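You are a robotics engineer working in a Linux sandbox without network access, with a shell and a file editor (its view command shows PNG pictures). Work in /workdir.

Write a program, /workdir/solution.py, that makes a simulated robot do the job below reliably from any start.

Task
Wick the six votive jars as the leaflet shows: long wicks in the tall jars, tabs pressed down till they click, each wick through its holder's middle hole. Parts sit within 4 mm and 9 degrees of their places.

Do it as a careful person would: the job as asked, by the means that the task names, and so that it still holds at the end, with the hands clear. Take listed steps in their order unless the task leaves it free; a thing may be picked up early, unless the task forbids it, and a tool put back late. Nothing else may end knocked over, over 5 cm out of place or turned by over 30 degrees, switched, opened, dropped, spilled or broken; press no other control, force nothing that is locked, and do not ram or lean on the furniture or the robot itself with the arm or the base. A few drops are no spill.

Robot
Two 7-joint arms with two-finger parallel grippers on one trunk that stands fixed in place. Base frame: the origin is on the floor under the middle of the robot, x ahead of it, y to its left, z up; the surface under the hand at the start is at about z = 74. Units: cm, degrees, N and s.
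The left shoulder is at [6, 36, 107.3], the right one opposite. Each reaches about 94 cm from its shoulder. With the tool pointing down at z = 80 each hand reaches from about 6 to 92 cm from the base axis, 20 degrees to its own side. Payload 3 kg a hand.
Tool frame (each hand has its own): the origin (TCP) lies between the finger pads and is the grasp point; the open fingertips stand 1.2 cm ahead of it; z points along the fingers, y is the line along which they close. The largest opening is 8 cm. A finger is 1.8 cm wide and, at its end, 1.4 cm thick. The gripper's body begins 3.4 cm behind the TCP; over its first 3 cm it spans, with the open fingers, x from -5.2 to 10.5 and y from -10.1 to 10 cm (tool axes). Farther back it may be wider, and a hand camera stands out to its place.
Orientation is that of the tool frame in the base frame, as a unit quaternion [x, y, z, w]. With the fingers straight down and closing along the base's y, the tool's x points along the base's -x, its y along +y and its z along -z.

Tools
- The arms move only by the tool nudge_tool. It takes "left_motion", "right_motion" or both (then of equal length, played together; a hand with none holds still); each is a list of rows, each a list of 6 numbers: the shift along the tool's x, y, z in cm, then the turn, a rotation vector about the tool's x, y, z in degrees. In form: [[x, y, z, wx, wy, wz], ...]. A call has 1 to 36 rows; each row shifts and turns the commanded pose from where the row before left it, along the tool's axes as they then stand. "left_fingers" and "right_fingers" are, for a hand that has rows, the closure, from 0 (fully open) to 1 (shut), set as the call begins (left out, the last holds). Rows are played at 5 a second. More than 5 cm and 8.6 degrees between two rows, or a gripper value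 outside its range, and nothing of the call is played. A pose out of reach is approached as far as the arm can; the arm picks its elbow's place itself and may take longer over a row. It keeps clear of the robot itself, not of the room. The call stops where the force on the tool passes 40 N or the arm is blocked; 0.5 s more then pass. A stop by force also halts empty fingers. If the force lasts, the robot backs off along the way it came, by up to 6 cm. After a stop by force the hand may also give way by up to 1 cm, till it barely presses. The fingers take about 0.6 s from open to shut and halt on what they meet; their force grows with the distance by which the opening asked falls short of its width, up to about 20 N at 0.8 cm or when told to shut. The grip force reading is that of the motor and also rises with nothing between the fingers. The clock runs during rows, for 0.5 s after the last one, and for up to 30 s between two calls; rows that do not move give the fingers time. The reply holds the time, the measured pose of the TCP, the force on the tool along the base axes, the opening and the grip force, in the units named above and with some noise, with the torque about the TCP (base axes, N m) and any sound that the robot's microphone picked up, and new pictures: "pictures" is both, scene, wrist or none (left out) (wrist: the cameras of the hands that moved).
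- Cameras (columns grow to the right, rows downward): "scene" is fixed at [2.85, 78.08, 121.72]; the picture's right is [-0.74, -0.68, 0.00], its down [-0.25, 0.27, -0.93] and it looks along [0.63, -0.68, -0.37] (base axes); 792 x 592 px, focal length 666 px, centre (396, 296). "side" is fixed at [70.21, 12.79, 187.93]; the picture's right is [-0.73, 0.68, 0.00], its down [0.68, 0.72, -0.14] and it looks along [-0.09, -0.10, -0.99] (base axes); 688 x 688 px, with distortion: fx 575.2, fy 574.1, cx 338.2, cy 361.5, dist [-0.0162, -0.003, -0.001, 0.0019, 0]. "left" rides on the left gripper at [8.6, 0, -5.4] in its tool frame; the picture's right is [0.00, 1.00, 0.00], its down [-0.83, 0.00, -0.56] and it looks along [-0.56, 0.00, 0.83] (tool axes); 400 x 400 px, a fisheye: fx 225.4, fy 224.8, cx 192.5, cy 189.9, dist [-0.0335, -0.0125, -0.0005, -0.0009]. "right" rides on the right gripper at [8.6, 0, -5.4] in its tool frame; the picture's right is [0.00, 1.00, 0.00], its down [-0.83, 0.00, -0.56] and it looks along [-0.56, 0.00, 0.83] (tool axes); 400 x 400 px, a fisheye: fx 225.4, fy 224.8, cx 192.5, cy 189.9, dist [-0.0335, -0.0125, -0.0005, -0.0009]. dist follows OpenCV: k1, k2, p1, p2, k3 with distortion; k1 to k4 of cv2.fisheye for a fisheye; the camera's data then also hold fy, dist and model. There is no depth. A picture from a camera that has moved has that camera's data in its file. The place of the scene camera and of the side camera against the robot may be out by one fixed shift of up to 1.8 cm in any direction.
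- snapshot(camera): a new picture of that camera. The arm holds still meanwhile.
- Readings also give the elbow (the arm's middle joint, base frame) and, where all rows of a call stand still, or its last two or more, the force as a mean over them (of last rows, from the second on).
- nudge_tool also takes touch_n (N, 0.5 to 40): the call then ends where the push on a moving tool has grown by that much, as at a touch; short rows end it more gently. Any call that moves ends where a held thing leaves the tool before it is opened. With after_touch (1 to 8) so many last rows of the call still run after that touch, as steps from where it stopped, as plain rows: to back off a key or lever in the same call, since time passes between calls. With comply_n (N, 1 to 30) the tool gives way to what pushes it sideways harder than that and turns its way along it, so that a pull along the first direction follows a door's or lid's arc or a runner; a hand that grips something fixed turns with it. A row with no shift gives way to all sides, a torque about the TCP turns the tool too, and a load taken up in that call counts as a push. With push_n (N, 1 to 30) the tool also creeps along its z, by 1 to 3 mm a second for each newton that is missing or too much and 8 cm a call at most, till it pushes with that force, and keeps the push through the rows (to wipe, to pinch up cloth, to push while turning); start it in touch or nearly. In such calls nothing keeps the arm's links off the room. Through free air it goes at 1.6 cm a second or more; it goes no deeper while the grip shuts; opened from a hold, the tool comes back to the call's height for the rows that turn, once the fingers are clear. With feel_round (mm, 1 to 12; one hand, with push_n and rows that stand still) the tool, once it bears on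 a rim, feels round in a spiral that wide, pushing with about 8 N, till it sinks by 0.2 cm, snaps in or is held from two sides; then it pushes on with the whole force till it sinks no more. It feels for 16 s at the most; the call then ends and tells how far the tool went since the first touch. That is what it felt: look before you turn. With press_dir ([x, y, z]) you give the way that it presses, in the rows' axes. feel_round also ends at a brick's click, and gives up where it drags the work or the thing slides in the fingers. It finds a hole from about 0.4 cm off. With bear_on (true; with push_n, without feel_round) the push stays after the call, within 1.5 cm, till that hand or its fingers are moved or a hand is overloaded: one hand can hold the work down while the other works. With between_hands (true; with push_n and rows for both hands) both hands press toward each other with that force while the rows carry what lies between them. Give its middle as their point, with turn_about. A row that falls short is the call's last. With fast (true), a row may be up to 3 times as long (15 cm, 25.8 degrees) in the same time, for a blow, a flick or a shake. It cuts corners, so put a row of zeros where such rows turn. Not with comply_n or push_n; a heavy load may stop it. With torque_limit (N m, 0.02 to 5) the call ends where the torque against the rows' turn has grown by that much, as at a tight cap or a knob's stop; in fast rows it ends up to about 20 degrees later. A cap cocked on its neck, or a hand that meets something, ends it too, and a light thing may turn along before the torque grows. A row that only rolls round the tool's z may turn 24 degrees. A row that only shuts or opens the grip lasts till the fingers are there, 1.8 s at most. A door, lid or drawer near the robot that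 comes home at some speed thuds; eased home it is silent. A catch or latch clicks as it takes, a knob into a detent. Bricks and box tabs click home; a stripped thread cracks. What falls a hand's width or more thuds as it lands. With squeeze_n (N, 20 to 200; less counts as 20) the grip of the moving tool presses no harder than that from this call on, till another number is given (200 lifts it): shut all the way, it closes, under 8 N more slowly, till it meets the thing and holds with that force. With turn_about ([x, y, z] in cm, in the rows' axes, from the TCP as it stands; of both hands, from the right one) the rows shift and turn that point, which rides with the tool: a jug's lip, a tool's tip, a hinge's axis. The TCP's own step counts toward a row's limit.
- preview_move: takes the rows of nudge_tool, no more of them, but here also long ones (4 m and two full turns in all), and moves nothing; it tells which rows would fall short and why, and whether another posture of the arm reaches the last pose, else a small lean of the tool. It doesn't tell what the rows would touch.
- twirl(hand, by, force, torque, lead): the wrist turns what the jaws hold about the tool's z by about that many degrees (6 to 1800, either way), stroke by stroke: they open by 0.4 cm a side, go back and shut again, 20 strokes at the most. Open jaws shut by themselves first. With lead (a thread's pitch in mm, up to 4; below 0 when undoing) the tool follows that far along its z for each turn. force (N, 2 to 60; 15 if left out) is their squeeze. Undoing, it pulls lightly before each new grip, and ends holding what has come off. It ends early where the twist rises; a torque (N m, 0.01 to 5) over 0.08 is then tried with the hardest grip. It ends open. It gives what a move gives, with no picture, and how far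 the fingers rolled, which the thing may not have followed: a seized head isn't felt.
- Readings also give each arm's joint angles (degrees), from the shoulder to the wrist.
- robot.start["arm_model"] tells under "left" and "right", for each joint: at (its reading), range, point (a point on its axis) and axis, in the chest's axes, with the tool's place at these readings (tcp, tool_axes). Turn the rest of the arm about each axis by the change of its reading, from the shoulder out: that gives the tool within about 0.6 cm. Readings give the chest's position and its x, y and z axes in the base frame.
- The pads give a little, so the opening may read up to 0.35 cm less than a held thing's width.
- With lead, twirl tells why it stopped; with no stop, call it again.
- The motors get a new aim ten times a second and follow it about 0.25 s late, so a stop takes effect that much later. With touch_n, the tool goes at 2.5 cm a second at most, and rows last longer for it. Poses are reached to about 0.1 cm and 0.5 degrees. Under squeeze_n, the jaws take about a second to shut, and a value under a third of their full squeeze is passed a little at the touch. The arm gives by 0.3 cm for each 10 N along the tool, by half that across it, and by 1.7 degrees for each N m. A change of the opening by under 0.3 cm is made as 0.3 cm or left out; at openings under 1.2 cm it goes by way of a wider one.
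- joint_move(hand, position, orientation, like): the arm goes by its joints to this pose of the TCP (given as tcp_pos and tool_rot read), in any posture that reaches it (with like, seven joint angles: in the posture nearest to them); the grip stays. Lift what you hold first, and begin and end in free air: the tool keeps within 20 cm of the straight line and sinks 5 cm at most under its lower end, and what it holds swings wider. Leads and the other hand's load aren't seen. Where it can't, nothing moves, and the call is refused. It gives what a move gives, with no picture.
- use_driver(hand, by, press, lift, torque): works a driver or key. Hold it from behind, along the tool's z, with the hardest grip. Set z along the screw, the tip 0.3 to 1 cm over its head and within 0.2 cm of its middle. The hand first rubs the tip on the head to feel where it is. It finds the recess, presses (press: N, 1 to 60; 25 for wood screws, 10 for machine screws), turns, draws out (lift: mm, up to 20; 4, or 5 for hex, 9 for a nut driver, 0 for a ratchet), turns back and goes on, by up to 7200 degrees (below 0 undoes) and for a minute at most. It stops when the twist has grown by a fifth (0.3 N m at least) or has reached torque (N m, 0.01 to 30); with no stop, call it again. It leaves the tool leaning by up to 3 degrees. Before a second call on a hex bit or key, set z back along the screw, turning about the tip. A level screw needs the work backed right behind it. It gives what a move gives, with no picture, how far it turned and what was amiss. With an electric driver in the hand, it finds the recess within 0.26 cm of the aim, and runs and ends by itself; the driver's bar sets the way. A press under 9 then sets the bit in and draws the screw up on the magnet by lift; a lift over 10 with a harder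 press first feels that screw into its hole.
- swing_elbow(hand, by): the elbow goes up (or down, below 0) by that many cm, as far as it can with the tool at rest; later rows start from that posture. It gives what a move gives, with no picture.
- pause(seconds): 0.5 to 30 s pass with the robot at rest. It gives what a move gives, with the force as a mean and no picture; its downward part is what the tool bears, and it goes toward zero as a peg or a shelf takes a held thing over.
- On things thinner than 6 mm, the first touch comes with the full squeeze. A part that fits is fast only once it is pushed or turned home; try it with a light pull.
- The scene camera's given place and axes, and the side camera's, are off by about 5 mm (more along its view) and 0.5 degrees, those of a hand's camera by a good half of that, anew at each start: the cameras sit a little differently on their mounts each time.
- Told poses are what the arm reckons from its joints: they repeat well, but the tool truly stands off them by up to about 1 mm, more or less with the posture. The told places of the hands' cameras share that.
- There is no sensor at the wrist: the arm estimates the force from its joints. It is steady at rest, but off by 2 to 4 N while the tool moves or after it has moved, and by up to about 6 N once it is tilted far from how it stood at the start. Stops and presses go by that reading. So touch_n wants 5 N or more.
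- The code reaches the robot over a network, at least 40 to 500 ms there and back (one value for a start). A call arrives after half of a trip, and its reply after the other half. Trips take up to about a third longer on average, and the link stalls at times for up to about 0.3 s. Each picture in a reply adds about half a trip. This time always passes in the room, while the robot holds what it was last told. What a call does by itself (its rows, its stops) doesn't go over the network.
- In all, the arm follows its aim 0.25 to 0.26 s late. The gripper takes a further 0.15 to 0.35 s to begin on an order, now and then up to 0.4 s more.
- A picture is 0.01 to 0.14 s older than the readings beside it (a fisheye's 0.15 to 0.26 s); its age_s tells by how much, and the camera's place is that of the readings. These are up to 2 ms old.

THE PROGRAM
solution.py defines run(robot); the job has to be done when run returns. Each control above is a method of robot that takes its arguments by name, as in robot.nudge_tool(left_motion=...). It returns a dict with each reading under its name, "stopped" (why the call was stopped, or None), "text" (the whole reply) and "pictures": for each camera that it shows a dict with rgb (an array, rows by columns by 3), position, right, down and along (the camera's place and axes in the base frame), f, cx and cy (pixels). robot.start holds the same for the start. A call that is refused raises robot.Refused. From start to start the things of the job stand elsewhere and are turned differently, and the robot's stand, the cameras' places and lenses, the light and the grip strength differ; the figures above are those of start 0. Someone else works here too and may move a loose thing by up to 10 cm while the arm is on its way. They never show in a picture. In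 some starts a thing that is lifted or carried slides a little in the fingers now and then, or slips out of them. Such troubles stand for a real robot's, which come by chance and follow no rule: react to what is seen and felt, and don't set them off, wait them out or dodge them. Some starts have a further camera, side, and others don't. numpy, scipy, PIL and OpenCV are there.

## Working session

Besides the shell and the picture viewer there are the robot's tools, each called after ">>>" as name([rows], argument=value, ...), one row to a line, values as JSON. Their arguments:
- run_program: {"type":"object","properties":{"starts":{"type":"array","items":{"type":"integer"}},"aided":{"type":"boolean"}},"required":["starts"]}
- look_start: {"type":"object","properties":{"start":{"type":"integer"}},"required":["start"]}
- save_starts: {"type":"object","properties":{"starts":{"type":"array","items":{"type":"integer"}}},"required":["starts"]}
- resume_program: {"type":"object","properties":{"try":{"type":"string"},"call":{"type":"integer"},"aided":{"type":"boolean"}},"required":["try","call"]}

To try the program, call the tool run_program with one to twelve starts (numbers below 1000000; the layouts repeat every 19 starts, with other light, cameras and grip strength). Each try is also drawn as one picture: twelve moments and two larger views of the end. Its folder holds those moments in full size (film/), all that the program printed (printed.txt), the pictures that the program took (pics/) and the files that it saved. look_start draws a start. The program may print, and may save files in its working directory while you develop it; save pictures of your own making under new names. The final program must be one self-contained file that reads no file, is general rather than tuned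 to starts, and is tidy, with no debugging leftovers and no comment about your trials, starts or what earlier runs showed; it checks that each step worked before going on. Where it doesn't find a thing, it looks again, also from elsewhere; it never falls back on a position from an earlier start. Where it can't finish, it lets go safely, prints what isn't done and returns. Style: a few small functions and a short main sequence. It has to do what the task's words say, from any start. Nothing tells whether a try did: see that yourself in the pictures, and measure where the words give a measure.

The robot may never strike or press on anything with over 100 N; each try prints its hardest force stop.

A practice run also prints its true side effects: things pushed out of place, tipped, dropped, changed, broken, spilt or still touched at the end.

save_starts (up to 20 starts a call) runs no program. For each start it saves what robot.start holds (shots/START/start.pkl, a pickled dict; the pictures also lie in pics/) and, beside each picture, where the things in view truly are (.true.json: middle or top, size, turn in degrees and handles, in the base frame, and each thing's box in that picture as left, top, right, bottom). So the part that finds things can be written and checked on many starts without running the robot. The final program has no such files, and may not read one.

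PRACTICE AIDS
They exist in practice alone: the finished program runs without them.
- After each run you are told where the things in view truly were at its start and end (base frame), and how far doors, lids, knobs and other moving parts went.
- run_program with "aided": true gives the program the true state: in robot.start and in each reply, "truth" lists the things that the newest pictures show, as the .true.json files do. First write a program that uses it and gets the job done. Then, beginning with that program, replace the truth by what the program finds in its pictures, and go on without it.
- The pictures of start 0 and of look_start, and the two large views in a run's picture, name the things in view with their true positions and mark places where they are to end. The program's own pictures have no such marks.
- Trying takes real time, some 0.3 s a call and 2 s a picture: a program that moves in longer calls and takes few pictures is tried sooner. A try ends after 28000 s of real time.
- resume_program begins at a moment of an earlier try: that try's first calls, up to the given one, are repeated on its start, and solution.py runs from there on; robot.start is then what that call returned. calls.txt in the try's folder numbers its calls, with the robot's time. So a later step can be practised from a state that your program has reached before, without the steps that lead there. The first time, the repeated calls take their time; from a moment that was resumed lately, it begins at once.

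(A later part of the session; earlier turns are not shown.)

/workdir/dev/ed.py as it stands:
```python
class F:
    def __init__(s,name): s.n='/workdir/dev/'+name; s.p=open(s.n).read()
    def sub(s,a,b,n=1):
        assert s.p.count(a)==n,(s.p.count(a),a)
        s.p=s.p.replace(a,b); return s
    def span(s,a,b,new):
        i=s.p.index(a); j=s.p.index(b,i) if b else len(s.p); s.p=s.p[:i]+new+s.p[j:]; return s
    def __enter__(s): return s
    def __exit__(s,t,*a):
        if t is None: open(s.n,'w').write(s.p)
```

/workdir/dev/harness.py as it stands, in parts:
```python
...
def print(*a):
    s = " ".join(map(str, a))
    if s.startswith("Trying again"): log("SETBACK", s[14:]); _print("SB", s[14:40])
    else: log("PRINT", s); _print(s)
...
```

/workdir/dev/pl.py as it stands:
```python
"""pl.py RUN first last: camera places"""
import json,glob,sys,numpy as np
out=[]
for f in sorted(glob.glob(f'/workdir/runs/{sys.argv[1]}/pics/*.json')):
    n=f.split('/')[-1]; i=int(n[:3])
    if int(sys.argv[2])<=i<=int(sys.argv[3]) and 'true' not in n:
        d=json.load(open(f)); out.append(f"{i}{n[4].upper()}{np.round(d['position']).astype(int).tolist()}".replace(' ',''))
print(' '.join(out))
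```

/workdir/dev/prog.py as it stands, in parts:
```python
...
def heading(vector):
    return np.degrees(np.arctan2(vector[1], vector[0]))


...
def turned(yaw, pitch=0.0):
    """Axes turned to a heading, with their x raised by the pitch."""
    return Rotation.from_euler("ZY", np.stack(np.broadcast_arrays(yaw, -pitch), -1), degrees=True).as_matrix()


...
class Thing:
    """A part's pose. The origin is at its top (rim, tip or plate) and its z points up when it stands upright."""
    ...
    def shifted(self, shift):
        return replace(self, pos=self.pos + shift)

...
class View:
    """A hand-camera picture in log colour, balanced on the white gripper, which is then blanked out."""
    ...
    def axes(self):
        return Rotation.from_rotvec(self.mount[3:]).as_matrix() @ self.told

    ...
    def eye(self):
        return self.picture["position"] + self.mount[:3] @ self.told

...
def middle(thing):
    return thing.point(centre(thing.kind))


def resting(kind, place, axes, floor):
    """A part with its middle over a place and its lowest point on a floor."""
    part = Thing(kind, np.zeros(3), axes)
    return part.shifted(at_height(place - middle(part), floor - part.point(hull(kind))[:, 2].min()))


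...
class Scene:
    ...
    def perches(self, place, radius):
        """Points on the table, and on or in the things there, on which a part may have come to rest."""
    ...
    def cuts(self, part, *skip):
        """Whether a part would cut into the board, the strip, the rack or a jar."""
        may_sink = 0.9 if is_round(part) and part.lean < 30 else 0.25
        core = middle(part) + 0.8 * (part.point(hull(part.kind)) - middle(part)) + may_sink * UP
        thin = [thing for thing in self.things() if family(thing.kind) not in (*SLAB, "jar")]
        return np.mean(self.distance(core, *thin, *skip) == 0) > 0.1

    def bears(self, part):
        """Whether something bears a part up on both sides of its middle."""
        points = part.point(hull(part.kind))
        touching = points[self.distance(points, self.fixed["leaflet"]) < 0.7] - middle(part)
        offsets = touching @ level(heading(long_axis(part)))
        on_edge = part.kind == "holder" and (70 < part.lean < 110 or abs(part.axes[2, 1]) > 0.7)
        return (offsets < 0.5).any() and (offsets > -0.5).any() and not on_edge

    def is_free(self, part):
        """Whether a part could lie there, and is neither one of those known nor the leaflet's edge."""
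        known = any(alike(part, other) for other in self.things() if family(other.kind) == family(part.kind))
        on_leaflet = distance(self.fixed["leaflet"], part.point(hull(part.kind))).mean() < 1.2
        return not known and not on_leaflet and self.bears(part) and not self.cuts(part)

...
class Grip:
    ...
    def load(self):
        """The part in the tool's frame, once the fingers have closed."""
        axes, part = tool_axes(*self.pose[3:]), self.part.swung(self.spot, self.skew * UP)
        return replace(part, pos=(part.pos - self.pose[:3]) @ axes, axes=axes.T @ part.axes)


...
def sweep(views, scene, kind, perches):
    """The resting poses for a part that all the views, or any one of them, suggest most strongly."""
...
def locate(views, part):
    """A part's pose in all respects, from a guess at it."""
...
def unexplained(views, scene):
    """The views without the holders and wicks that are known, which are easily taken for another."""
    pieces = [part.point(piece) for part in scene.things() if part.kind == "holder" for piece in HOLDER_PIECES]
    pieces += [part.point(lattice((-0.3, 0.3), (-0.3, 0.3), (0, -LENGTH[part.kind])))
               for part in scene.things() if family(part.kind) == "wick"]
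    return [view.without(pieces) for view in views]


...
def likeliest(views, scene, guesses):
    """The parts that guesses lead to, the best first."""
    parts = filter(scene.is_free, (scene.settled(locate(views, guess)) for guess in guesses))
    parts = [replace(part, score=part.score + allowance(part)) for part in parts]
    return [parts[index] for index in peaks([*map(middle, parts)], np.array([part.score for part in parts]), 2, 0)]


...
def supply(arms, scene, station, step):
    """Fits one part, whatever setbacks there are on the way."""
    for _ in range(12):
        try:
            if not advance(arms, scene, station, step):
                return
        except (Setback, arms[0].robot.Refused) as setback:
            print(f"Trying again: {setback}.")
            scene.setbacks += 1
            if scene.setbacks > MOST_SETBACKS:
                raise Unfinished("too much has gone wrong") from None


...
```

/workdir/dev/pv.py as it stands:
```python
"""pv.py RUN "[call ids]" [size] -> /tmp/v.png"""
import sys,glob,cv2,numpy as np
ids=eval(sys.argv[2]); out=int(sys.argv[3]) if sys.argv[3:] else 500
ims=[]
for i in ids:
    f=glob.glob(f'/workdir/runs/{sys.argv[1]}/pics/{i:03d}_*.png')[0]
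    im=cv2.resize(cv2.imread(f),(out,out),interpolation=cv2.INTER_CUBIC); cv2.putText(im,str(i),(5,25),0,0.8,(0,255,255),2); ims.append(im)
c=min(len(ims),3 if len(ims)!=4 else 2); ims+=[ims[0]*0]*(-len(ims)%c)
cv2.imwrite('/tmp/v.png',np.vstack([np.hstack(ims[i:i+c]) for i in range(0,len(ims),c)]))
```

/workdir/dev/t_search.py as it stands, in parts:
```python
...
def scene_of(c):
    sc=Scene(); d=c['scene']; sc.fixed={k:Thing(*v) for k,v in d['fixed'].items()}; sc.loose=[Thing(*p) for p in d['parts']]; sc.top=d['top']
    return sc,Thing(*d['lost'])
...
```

```bash
cd /workdir && cp dev/bak/final_v4.py solution.py; cat dev/data.py; cat dev/t_search.py; cat dev/t_load.py | head -40
```

```text
import pickle,glob,sys,numpy as np,cv2
sys.path.insert(0,'/workdir/dev')
from show import mont
def load(run): return pickle.load(open(run+'/shots.pkl','rb'))
def tr(d,name): return [t for t in d['read']['truth'] if name in t['name']]
def gap(d): return d['read'][d['cam']+'_gripper_width']
RUNS=sorted(glob.glob('/workdir/runs/00[45]_*'))
def draw(view,pts,im=None,col=(255,0,0),sc=1):
    if im is None: im=cv2.resize(view.picture['rgb'],None,fx=sc,fy=sc,interpolation=cv2.INTER_CUBIC)
    for p in view.pixels(np.asarray(pts).reshape(-1,3)):
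        if np.all(np.abs(p)<2000): cv2.circle(im,tuple(int(round(x)) for x in (p+.5)*sc-.5),1 if sc>2 else 0,col,-1)
    return im
import sys,glob,re,time; sys.path.insert(0,'dev')
from data import *
from prog import *
np.set_printoptions(precision=1,suppress=True)
def scene_of(c):
    sc=Scene(); d=c['scene']; sc.fixed={k:Thing(*v) for k,v in d['fixed'].items()}; sc.loose=[Thing(*p) for p in d['parts']]; sc.top=d['top']
    return sc,Thing(*d['lost'])
NAME={"tall jar":"tall","short jar":"short votive","long wick":"long","holder":"holder"}
def truth_of(c,sc,lost):
    T=[t for t in c['views'][0]['read']['truth'] if NAME.get(lost.kind,'?') in t['name']]
    K=[middle(p) for p in sc.loose if p.kind==lost.kind]
    return max(T,key=lambda t:min([np.linalg.norm(k-t['centre']) for k in K],default=0)) if T else None
def show(p,t):
    return f"s{p.score:.2f} l{p.lean:.0f} "+(f"e{np.linalg.norm(middle(p)-t['centre']):.1f}/{middle(p)[2]-t['centre'][2]:.1f}" if t else str(middle(p)))
if __name__=='__main__':
  C=[c for c in pickle.load(open('/tmp/cases.pkl','rb')) if sys.argv[1] in c['scene']['lost'][0]]
  for c in C[int(sys.argv[2])::2]:
    sc,lost=scene_of(c); t=truth_of(c,sc,lost); t0=time.process_time()
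    V=[View(d,d['mount'],d['gap']) for d in c['views']]
    V=unexplained(V,sc)
    g=sweep(V,sc,lost.kind,sc.perches(at_height(middle(lost),BOARD_TOP),17)); t1=time.process_time()
    P=likeliest(V,sc,g)
    W=unexplained([View(d,d['mount'],d['gap']) for d in c['close']],sc)
    Q=[likeliest(W,sc,look_alikes(p))[:1] for p in P[:2]] if W else []
    print(c['name'][9:].ljust(8),t and (t['centre'][2],t['tilt']),f'{t1-t0:.0f}+{time.process_time()-t1:.0f}s',' | '.join(show(p,t) for p in P[:2]),'==>',' | '.join(show(q[0],t) for q in Q if q),flush=True)
import sys; sys.path.insert(0,'/workdir/dev')
from data import *
from prog import *
np.set_printoptions(precision=2,suppress=True)
C=pickle.load(open('/tmp/hcases.pkl','rb')); R=[]
for c in C:
    d=c['views'][-1]; v=View(d,d['mount'],d['gap'])
    if c['lean']>1: continue
    held=Thing('holder',c['mid']+0.45*UP,turned(c['yaw'])); t=min(tr(d,'holder'),key=lambda t:np.linalg.norm(t['centre']-c['mid']))
    F=turned(d['aim'][3]); same=fit([v],held,(0.03,0.03,0.03),blurs=(1,1))
    slid=max((fit([v],held.shifted(-z*UP),(0.25,0.05,0.2),(0,4,1),F) for z in (0,0.35)),key=lambda p:p.score)
    e0=(middle(held)-t['centre'])@F; e1=(middle(slid)-t['centre'])@F; sh=(slid.pos-held.pos)@F
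    R.append(np.r_[same.score,slid.score,e0,e1,sh,slid.lean,t['tilt']])
    if np.linalg.norm(e0)>0.25 or slid.score-same.score>0.07 or np.linalg.norm(sh)>0.3 or t['tilt']>2: print(c['name'],f'{same.score:.2f} {slid.score:.2f}',e0,e1,'shift',sh,round(slid.lean),t['tilt'])
R=np.array(R); ok=(np.linalg.norm(R[:,2:5],axis=1)<0.25)&(R[:,-1]<3)
print(ok.sum(),'\nmean',R[ok].mean(0),'\nstd',R[ok].std(0),'\nmin',R[ok].min(0),'\nmax',R[ok].max(0)); print(np.percentile((R[:,1]-R[:,0])[ok],[50,90,99]))
```

```bash
cd /workdir && for r in runs/0*; do if [ -f $r/log.txt ]; then if ! grep -q "DROP" $r/log.txt; then grep -h "SETBACK" $r/log.txt | sed -E 's/.*SETBACK //' ; fi; else grep -h "Trying again" $r/printed.txt | sed 's/Trying again: //'; fi; done | sort | uniq -c | sort -rn | head -30; echo; for r in runs/0*; do if [ -f $r/log.txt ]; then awk -v r=$r '/PICK/{p=$5" "$6; d=0} /DROP/{d=1} /SETBACK a part slipped/{if(!d)print r,$2,p}' $r/log.txt; fi; done; ls runs | cut -c1-3 | uniq -c | tr '\n' ' '
```

```text
     48 a wick's tab didn't click
     31 the arm was stopped on its way.
     23 the fingers didn't get hold of a short jar
     22 the fingers didn't get hold of a holder.
     21 a part slipped out of the fingers.
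      9 a tall jar isn't where it was.
      8 a short jar isn't where it was.
      5 the fingers didn't get hold of a holder
      4 a short jar has moved.
      3 the arm was stopped on its way
      3 a short jar isn't where it was
      3 a part slipped out of the fingers
      3 a holder isn't where it was let go.
      2 the fingers didn't get hold of a long wick.
      2 a wick's tab didn't click.
      2 a tall jar isn't where it was let go.
      2 a jar isn't seated in its pocket
      1 the fingers didn't get hold of a short wick
      1 a tall jar isn't where it was
      1 a tall jar has moved.
      1 a short wick isn't where it was.
      1 a short wick isn't where it was
      1 a short jar isn't where it was let go.
      1 a long wick isn't where it was let go.
      1 a long wick isn't where it was
      1 a jar didn't go into its pocket.
      1 a holder didn't go over its wick.
      1 a holder didn't go over its wick

runs/009_start3 #419 <short wick
runs/010_start15 #234 <short wick
runs/010_start4 #175 <long wick
runs/011_start20 #239 <long wick
runs/011_start24 #937 <holder [
runs/011_start25 #105 <tall jar
runs/011_start27 #93 <tall jar
runs/011_start27 #558 <holder [48.27
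runs/011_start30 #308 <long wick
runs/012_start32 #414 <holder [61.15
runs/012_start34 #105 <short jar
runs/012_start38 #457 <holder [
runs/013_start46 #123 <short jar
runs/013_start46 #329 <holder [
runs/013_start49 #106 <short jar
runs/013_start49 #128 <short jar
runs/013_start51 #326 <holder [59.17
runs/013_start53 #336 <holder [
runs/014_start52 #63 <tall jar
runs/014_start57 #122 <short jar
runs/015_start46 #73 <tall jar
runs/015_start51 #149 <short jar
runs/015_start56 #236 <short wick
runs/015_start66 #257 <holder [48.8
runs/016_start49 #123 <short jar
runs/016_start49 #350 <holder [
runs/016_start72 #73 <tall jar
runs/016_start72 #316 <holder [
runs/019_start91 #107 <short jar
runs/020_start30 #223 <short wick
runs/020_start31 #268 <holder [57.55
      1 002       1 003       4 004       8 005       2 006       1 007       1 008      12 009      12 010      12 011      12 012      12 013      12 014      12 015      12 016      12 017      12 018       8 019       6 020      12 021       1 022       1 023       1 024       1 025       1 026 
```

```bash
cd /workdir && for r in runs/018_* runs/021_*; do echo $r $(cat $r/printed.txt | sed 's/Trying again: //' | tr '\n' '|'); done; grep -n "" dev/ed.py | head -30; cat dev/fake.py | head -80
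```

```text
runs/018_start86 SB a tall jar isn't where it |SB a part slipped out of the |SB a part slipped out of the |SB the fingers didn't get hol|SB the fingers didn't get hol|SB the arm didn't get there.|SB a part slipped out of the |All six jars are wicked.|VERDICT 0 bad; calls 558 clock 1332|
runs/018_start87 SB a tall jar isn't where it |SB a part slipped out of the |SB a part slipped out of the |SB a part slipped out of the |SB a part slipped out of the |SB the fingers didn't get hol|SB a holder isn't where it wa|SB the fingers didn't get hol|SB the fingers didn't get hol|SB the fingers didn't get hol|SB the fingers didn't get hol|SB the fingers didn't get hol|SB the fingers didn't get hol|SB the fingers didn't get hol|CRASH , line 1622, in call| if _ST["calls"] > OPT.get("calls", 900) or _time.time() - _ST["t0"] > OPT.get("wall", 2100): raise KeyboardInterrupt("cap")| ^^^^^^^^^^^^^^^^^^^^^^^^^^^^^^|KeyboardInterrupt: cap||VERDICT 2 bad; calls 624 clock 1968|
runs/018_start88 SB a short jar isn't where it|SB a part slipped out of the |SB a part slipped out of the |Not fitted: ['holder']|VERDICT 1 bad; calls 387 clock 823|
runs/018_start89 SB a part slipped out of the |SB a part slipped out of the |SB a part slipped out of the |SB a part slipped out of the |All six jars are wicked.|VERDICT 0 bad; calls 590 clock 1297|
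runs/018_start90 SB a part slipped out of the |SB a part slipped out of the |SB a part slipped out of the |SB a part slipped out of the |Not fitted: ['tall jar', 'long wick', 'holder']|VERDICT 4 bad; calls 482 clock 1285|
runs/018_start91 SB a part slipped out of the |SB a part slipped out of the |SB a part slipped out of the |SB a part slipped out of the |All six jars are wicked.|VERDICT 0 bad; calls 465 clock 1084|
runs/018_start92 SB a part slipped out of the |All six jars are wicked.|VERDICT 0 bad; calls 380 clock 838|
runs/018_start93 SB a tall jar isn't where it |SB a part slipped out of the |SB the arm was stopped on its|SB a part slipped out of the |SB a part slipped out of the |SB a short wick isn't where i|SB a short wick isn't where i|SB a short wick isn't where i|SB a wick's tab didn't click.|All six jars are wicked.|VERDICT 0 bad; calls 750 clock 2014|
runs/018_start94 SB a part slipped out of the |SB a part slipped out of the |SB a part slipped out of the |SB the fingers didn't get hol|All six jars are wicked.|VERDICT 0 bad; calls 497 clock 1296|
runs/018_start95 SB a part slipped out of the |SB a part slipped out of the |SB the arm was stopped on its|SB a part slipped out of the |All six jars are wicked.|VERDICT 0 bad; calls 482 clock 1008|
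runs/018_start96 SB a tall jar isn't where it |SB a part slipped out of the |SB the arm was stopped on its|All six jars are wicked.|VERDICT 0 bad; calls 412 clock 951|
runs/018_start97 SB a tall jar isn't where it |SB a part slipped out of the |SB a part slipped out of the |SB a part slipped out of the |SB a short wick isn't where i|SB a part slipped out of the |All six jars are wicked.|VERDICT 0 bad; calls 534 clock 1304|
runs/021_start100 All six jars are wicked.|
runs/021_start101 a part slipped out of the fingers.|All six jars are wicked.|
runs/021_start102 a short jar isn't where it was.|All six jars are wicked.|
runs/021_start103 a short jar isn't where it was.|All six jars are wicked.|
runs/021_start104 All six jars are wicked.|
runs/021_start105 a jar didn't go into its pocket.|All six jars are wicked.|
runs/021_start106 All six jars are wicked.|
runs/021_start107 a short jar isn't where it was.|a wick's tab didn't click.|All six jars are wicked.|
runs/021_start108 a short jar has moved.|All six jars are wicked.|
runs/021_start109 All six jars are wicked.|
runs/021_start98 a tall jar isn't where it was let go.|a short jar isn't where it was.|a wick's tab didn't click.|a long wick isn't where it was let go.|the fingers didn't get hold of a long wick.|the fingers didn't get hold of a long wick.|Not fitted: ['tall jar', 'long wick', 'holder']|
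runs/021_start99 All six jars are wicked.|
1:class F:
2:    def __init__(s,name): s.n='/workdir/dev/'+name; s.p=open(s.n).read()
3:    def sub(s,a,b,n=1):
4:        assert s.p.count(a)==n,(s.p.count(a),a)
5:        s.p=s.p.replace(a,b); return s
6:    def span(s,a,b,new):
7:        i=s.p.index(a); j=s.p.index(b,i) if b else len(s.p); s.p=s.p[:i]+new+s.p[j:]; return s
8:    def __enter__(s): return s
9:    def __exit__(s,t,*a):
10:        if t is None: open(s.n,'w').write(s.p)
"""kinematic fake: planning test on all layouts"""
import sys,pickle,json,glob,time; sys.path.insert(0,'/workdir/dev')
import prog as P, numpy as np
from scipy.spatial.transform import Rotation as R
np.set_printoptions(precision=1,suppress=True,linewidth=200)
MAPS=pickle.load(open('/tmp/maps.pkl','rb'))
class Fake:
    Refused=RuntimeError
    def __init__(s,start):
        s.start=start; s.pos={n:np.array(start[n+'_tcp_pos']) for n in('left','right')}; s.ax={n:R.from_quat(start[n+'_tool_rot']).as_matrix() for n in s.pos}
        s.gap={n:8. for n in s.pos}; s.calls=0; s.rows=0; s.warn=[]; s.arms={}
    def run(s,n,rows):
        pos,ax,short=s.pos[n].copy(),s.ax[n].copy(),False; arm=s.arms[n]
        for r in rows:
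            pos=pos+ax@r[:3]; ax=ax@R.from_rotvec(r[3:],degrees=True).as_matrix()
            pose=np.r_[pos,P.heading(ax[:,1])-90,np.degrees(np.arctan2(-ax[2,0],-ax[2,2]))][None]
            st=arm.stretch(pose)[0]
            if st>70.5 or st<22.5: short=(round(st,1),pose[0])
        return pos,ax,short
    def preview_move(s,**k):
        n=[n for n in s.pos if n+'_motion' in k][0]; s.calls+=1
        assert len(k[n+'_motion'])<=36
        return {'text':''}
    def nudge_tool(s,**k):
        n=[n for n in s.pos if n+'_motion' in k][0]; s.calls+=1; s.rows+=len(k[n+'_motion'])
        for r in k[n+'_motion']: assert np.linalg.norm(r[:3])<=5 and np.linalg.norm(r[3:])<=8.6,r
        s.pos[n],s.ax[n],short=s.run(n,k[n+'_motion'])
        if short: s.warn.append((n,short))
        if n+'_fingers' in k: s.gap[n]=8*(1-k[n+'_fingers']) or s.width
        d={'stopped':None,'text':'','heard':'snap','pictures':{'left':None,'right':None}}
        for m in s.pos: d.update({m+'_tcp_pos':s.pos[m],m+'_tool_rot':R.from_matrix(s.ax[m]).as_quat(),m+'_gripper_width':s.gap[m],m+'_joint angles':[0,0,0,90,0,0,0],m+'_finger_force':30})
        return d
def truth(s):
    T={}
    for f in glob.glob(f'/workdir/shots/{s}/pics/*.true.json'):
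        for t in json.load(open(f))['things']: T[(t['name'],tuple(t['centre']))]=t
    return list(T.values())
def build(s):
    T=truth(s); sc=P.Scene(); g=lambda n:[t for t in T if n in t['name']]
    b=g('board')[0]; board=P.Thing('board',P.at_height(b['centre'],76.2),P.turned(b['yaw']))
    H=np.array([t['centre'] for t in g('holder')]); rack=P.Thing('rack',P.at_height(H.mean(0),76),P.turned(g('holder')[0]['yaw']+90))
    W=np.array(sorted((t['centre'] for t in g('long')),key=lambda c:-c[1])); u=P.unit(W[-1]-W[0]); u[2]=0
    strip=P.Thing('strip',P.at_height(W[0]+10*u,76),P.turned(P.heading(u)))
    if s in MAPS: leaf=P.Thing(*MAPS[s][0]['leaflet']); sc.top=MAPS[s][1]
    else:
        leaf=P.Thing('leaflet',board.pos+[31,0,11.1],P.turned(0,60)); d=P.FIELD-board.pos; sc.top=(abs(d[...,0]-15)<35)&(abs(d[...,1])<65)
    sc.fixed.update(board=board,rack=rack,strip=strip,leaflet=leaf)
    jars=[P.Thing(k,P.at_height(t['centre'],74+P.LENGTH[k]),np.eye(3)) for k,n in(('tall jar','tall'),('short jar','short votive')) for t in g(n)]
    wicks=[P.Thing(k,P.at_height(W[0]+4*i*u,75+P.LENGTH[k]),np.eye(3)) for i in range(6) for k in ['long wick' if i<3 else 'short wick']]
    sc.loose=sorted(jars,key=lambda j:P.apart(j.pos,board.pos))+sorted(wicks+[P.holder_in_slot(rack,x) for x in P.RACK_SLOTS],key=lambda p:-P.apart(p.pos,[6,36]))
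    sc.stations=P.stations_of(board)
    rb=Fake(pickle.load(open(f'/workdir/shots/{s}/start.pkl','rb')))
    arms=l,r=P.Arm(rb,'left',sc),P.Arm(rb,'right',sc); l.other,r.other=r,l; rb.arms={'left':l,'right':r}
    return rb,arms,sc
LOG=[]
P.View=lambda *a:None
P.confirm=lambda v,t,*a:t
P.check_load=lambda *a:None
_pick=P.pick
def pick(g):
    g.arm.robot.width=g.width; LOG.append(f"{g.arm.name[0].upper()}{g.pose[3]:.0f}"+(f"/{g.pose[4]:.0f}" if g.pose[4] else '')+(f"[{g.spot[0] or g.spot[2]}]" if g.spot!=P.HANDLING[P.family(g.part.kind)].holds[0][0] else '')); _pick(g)
P.pick=pick
for k,f in list(P.FITTING.items()):
    P.FITTING[k]=lambda a,st,y,f=f:(LOG.append(LOG.pop()+f">{y:.0f}"),f(a,st,y))
_sd=P.set_down
def set_down(a,rest,y):
    LOG.append(f"DOWN{P.middle(rest)[:2]}l{rest.lean:.0f}t{P.pose_for(a.load,rest,y)[4]:.0f}"); _sd(a,rest,y)
    if rest.kind=='holder' and 45<rest.lean<90: a.scene.loose[-1]=P.resting('holder',P.middle(rest),P.turned(rest.yaw),74)
P.set_down=set_down
P.print=lambda s:LOG.append(f"SB({s})")
if __name__=='__main__':
  for s in map(int,sys.argv[1:]) if sys.argv[1:] else range(19):
    rb,arms,sc=build(s); LOG.clear(); t=time.time()
    for p in P.SURVEY[0]+P.SURVEY[1]: arms[0 if p[1]>0 else 1].travel(np.array([*p[:2],104,p[2],-20]))
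    P.assemble(arms,sc); P.withdraw(arms)
    print(s,'left',sum(3-len(st.parts) for st in sc.stations),f'{time.time()-t:.0f}s',' '.join(l for i,l in enumerate(LOG) if i>5 or '/' in l or '>' not in l),'WARN' if rb.warn else '',*rb.warn[:3])
```

```bash
cd /workdir && sed -i 's/i=int(n\[:3\])/i=int(n.split("_")[0])/; s/n\[4\].upper()/n.split("_")[1][0].upper()/' dev/pl.py && python dev/pl.py 021_start105 58 230; echo; python dev/pl.py 021_start107 58 480; echo;  python dev/pl.py 021_start98 640 960
```

```text
59L[58,-13,102] 62L[60,20,101] 64L[58,15,101] 68L[64,33,92] 77L[44,17,91] 83L[44,17,92] 87L[67,57,91] 95L[63,13,90] 102L[63,13,92] 106L[69,66,90] 113L[52,14,89] 120L[52,14,91] 124L[44,39,90] 132L[46,28,88] 139L[46,28,90] 143L[53,52,89] 151L[66,27,88] 157L[66,27,88] 164L[63,36,88] 171L[61,36,91] 175L[60,20,101] 177L[58,15,101] 180L[62,36,90] 188L[66,27,88] 196L[66,27,90] 199L[44,63,89] 207L[56,28,88] 214L[56,28,90] 221R[70,-14,95] 229R[45,6,100]

60L[61,30,101] 62L[60,24,101] 66L[66,44,92] 74L[45,23,91] 82L[45,22,92] 86L[57,53,91] 94L[55,23,90] 103L[55,24,92] 107L[52,63,91] 115L[65,24,90] 123L[65,24,93] 127L[67,64,89] 130L[63,61,101] 133L[62,76,99] 135L[73,51,99] 138L[75,65,96] 140L[64,69,95] 142L[68,80,95] 146L[64,68,89] 154L[46,36,88] 162L[46,36,91] 165L[55,72,89] 173L[58,39,88] 181L[58,39,90] 184L[46,72,89] 192L[66,26,88] 198L[66,26,90] 202L[66,8,95] 210L[45,23,100] 218L[67,7,95] 226L[55,23,99] 236L[66,3,94] 243L[65,25,99] 276L[54,44,90] 283L[53,44,93] 286L[61,30,101] 289L[60,24,101] 292L[54,44,94] 299L[64,24,100] 309L[65,-1,89] 316L[43,33,93] 326L[64,-5,88] 333L[52,32,92] 341L[64,-9,89] 349L[62,32,92] 358L[50,10,87] 366L[76,31,94] 368L[69,31,94] 375L[72,31,95] 378L[49,6,88] 385L[66,30,94] 387L[59,30,94] 394L[63,30,95] 397L[48,2,88] 404L[56,29,94] 406L[49,29,94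] 415L[52,29,95] 418L[47,-2,89] 424L[75,41,92] 426L[68,41,92] 433L[71,41,92] 437L[45,-7,88] 443L[65,40,92] 445L[58,40,92] 452L[61,40,92] 455L[44,-11,88] 463L[55,39,92] 465L[48,38,92] 471L[52,39,92] 474L[61,29,101] 476L[60,24,101]

644L[51,30,88] 650L[52,30,90] 653L[62,30,103] 655L[64,43,99] 657L[61,16,99] 660L[68,10,99] 662L[62,21,98] 664L[72,26,98] 667L[63,15,98] 669L[57,25,98] 671L[67,31,98] 674L[62,33,103] 676L[63,47,99] 678L[61,20,99] 680L[63,15,98] 682L[57,25,97] 684L[67,31,97] 688L[63,11,104] 691L[57,21,104] 693L[67,27,104] 695L[63,13,103] 697L[68,26,99] 699L[58,1,99] 701L[68,11,98] 703L[62,21,98] 705L[72,26,97] 708L[65,3,98] 710L[60,14,98] 712L[71,18,98] 714L[77,47,95] 716L[76,21,95] 719L[75,13,92] 721L[74,21,91] 724L[93,19,97] 727L[79,26,90] 729L[77,33,90] 731L[92,33,97] 735L[62,53,103] 737L[58,66,100] 739L[66,40,99] 741L[84,37,97] 743L[71,44,95] 745L[82,54,97] 747L[76,23,95] 749L[72,9,95] 752L[67,-7,90] 755L[68,5,95] 757L[84,1,95] 760L[75,6,90] 762L[73,18,90] 765L[92,16,97] 767L[74,65,96] 769L[80,40,95] 774R[63,-14,104] 776R[58,-2,100] 778R[67,-27,99] 780R[83,-23,98] 783R[70,-18,95] 785R[79,-7,97] 788R[83,-18,97] 790R[69,-14,95] 792R[77,-2,97] 794R[72,-10,95] 796R[76,-23,95] 798R[84,-14,98] 800R[70,-14,95] 802R[82,-6,98] 805R[87,-25,96] 807R[71,-21,94] 809R[83,-14,98] 814L[58,71,102] 816L[55,85,100] 818L[70,62,99] 821L[68,76,91] 823L[75,61,91] 826L[72,58,101] 830R[62,-34,104] 832R[62,-21,100] 834R[63,-48,99] 836R[83,-30,96] 838R[70,-24,94] 840R[80,-14,96] 843R[64,-28,97] 845R[54,-22,97] 847R[59,-12,97] 849R[77,-21,95] 851R[77,-47,95] 853R[83,-30,97] 855R[70,-24,95] 858R[81,-14,97] 861R[71,-8,92] 868R[61,12,97] 897R[61,-9,87] 904R[61,-9,90] 907R[63,-8,103] 909R[57,5,100] 911R[69,-20,99] 913R[75,-11,95] 915R[64,-7,93] 917R[68,3,93] 924L[74,7,84] 935L[72,11,99] 947R[63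,-15,104] 949R[58,-2,100] 951R[67,-28,99] 953R[76,-12,94] 955R[65,-8,93] 957R[69,3,93]
```

```bash
cd /workdir && python dev/pv.py 021_start105 "[143,151,157,164,171,188]" 440 && cp /tmp/v.png /tmp/v1.png && python dev/pv.py 021_start107 "[236,243,276,283,292,299]" 440 && cp /tmp/v.png /tmp/v2.png && python dev/pv.py 021_start98 "[861,868,897,904,913,924]" 440 && python -c "
import cv2,numpy as np
cv2.imwrite('/tmp/v3.png',cv2.imread('/tmp/v.png'))"
```

```text
(no output)
```

View /tmp/v1.png

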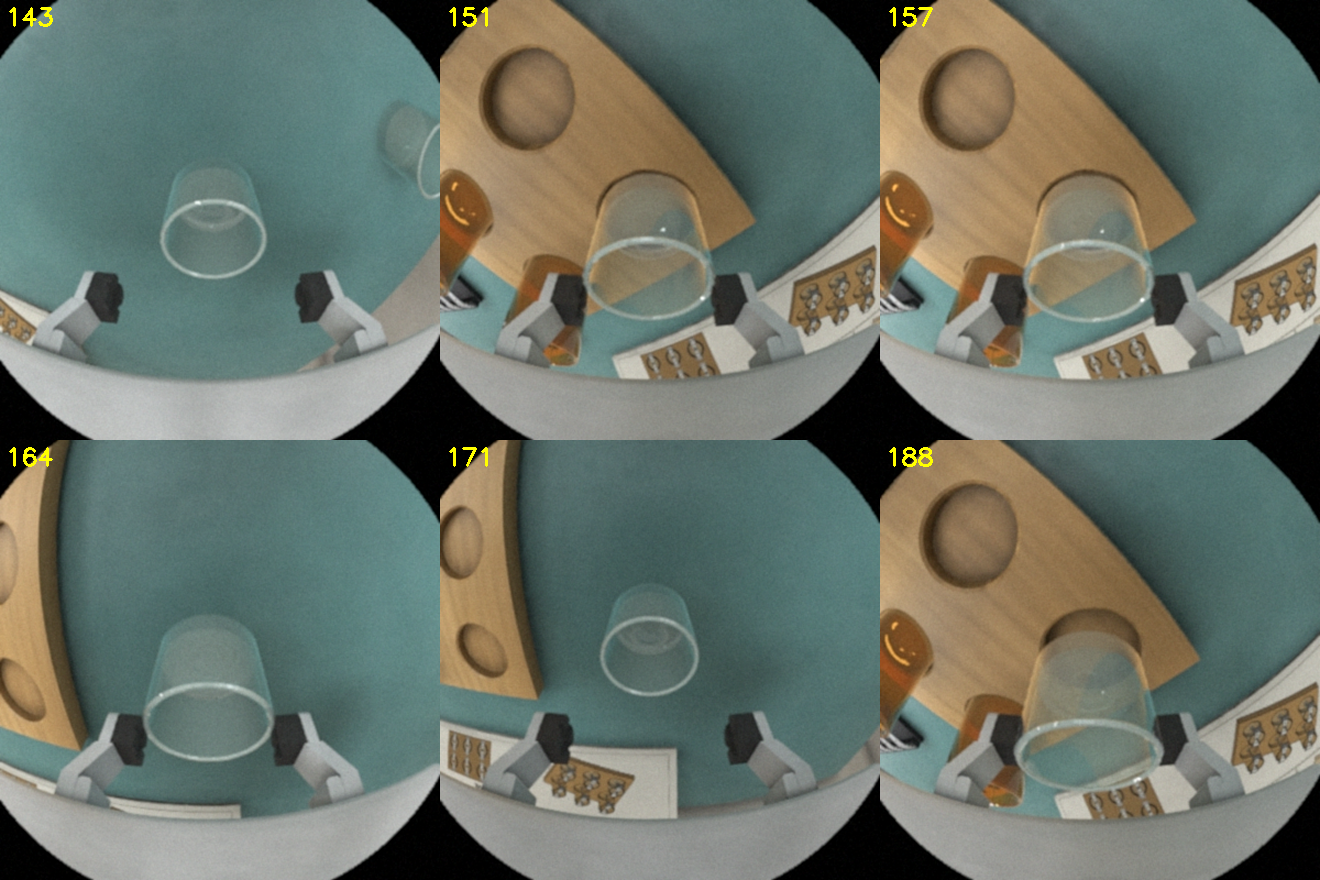

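View /tmp/v2.png

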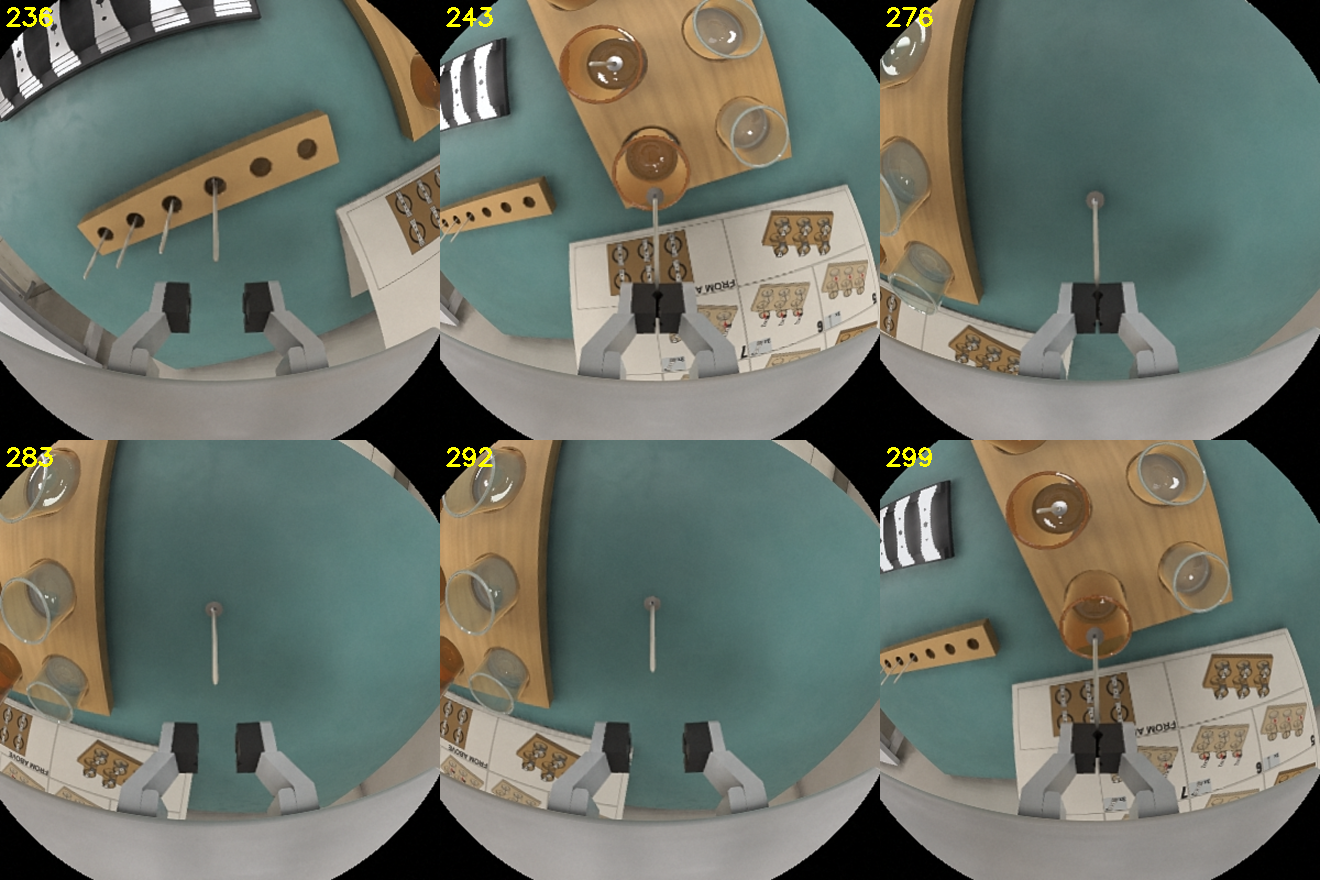

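View /tmp/v3.png

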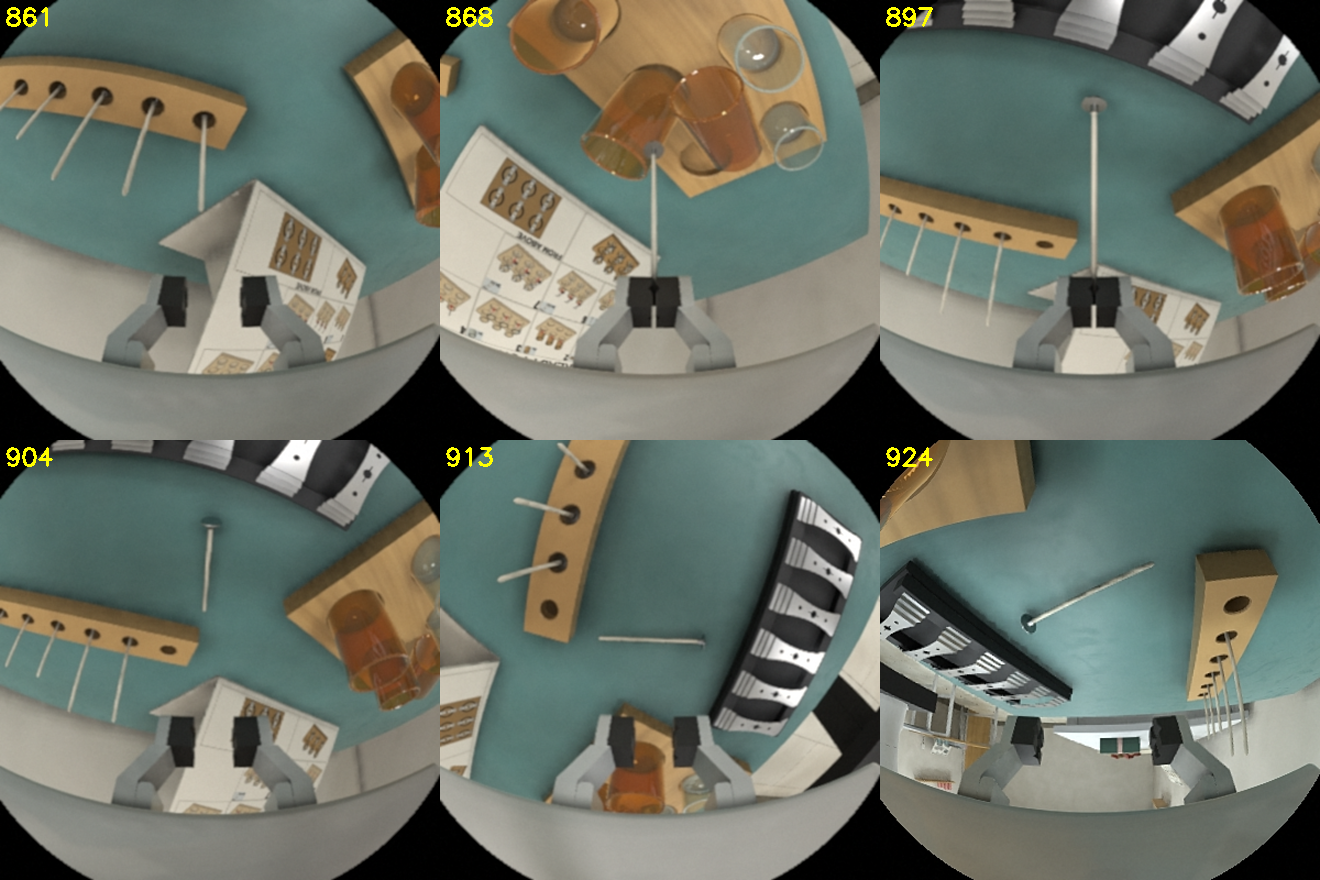

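```bash
cd /workdir && cat > dev/t_98.py <<'EOF'
import sys,json,time; sys.path.insert(0,'/workdir/dev')
from data import *
from prog import *
from t_search import scene_of
np.set_printoptions(precision=2,suppress=True)
S=load('runs/022_start98'); mount=S[-1]['mount']
def view(run,i,gap,mount=mount):
    f=glob.glob(f'runs/{run}/pics/{i:03d}_*.png')[0]; d=json.load(open(f[:-3]+'json')); d['rgb']=cv2.imread(f)[...,::-1].copy()
    for k in ('position','right','down','along'): d[k]=np.array(d[k])
    return View(d,mount,gap)
sc,_=scene_of([d for d in S if d['scene']][0])
sc.loose=[p for p in sc.loose if p.kind!='tall jar']+[Thing('tall jar',np.array(p),np.eye(3)) for p in([68.3,19,82.8],[66.7,9.1,82.8])]
def show(p): return f"{middle(p)} y{heading(p.axes[:,2]):.0f} l{p.lean:.0f} s{p.score:.2f}"
if __name__=='__main__':
    V=unexplained([view('021_start98',i,6.99) for i in (125,127,130)],sc)
    W=unexplained([view('021_start98',i,6.99) for i in (133,135,137)],sc)
    t=time.time(); g=sweep(V,sc,'tall jar',sc.perches(np.array([69.8,28.9,76.2]),17)); print(time.time()-t)
    P=likeliest(V,sc,g); print(*map(show,P[:4]),sep='\n')
    for yaw in (180,195,210):
      T=resting('tall jar',np.array([68.6,28.6,0]),turned(yaw+180,76),0); T=T.shifted([0,0,78.7-middle(T)[2]])
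      for X in (V,W):
        q=locate(X,T); print('true',show(T),'->',show(q),sc.bears(q),sc.cuts(q),sc.is_free(q))
EOF
python dev/t_98.py
```

```text
13.932374715805054
[67.39 19.36 79.57] y-26 l17 s0.39
[68.52 28.45 78.74] y-170 l70 s0.34
[67.71 13.   79.01] y-99 l102 s0.32
[65.32 17.97 86.74] y-47 l12 s0.31
true [68.6 28.6 78.7] y180 l76 s0.00 -> [68.95 28.52 78.47] y-170 l74 s0.35 True True False
true [68.6 28.6 78.7] y180 l76 s0.00 -> [68.63 28.48 78.65] y-169 l72 s0.36 True False True
true [68.6 28.6 78.7] y-165 l76 s0.00 -> [68.51 28.44 78.73] y-170 l70 s0.34 True False True
true [68.6 28.6 78.7] y-165 l76 s0.00 -> [68.6  28.46 78.65] y-168 l73 s0.36 True False True
true [68.6 28.6 78.7] y-150 l76 s0.00 -> [68.53 28.46 78.68] y-170 l71 s0.34 True False True
true [68.6 28.6 78.7] y-150 l76 s0.00 -> [68.6  28.52 78.67] y-168 l72 s0.36 True False True
```

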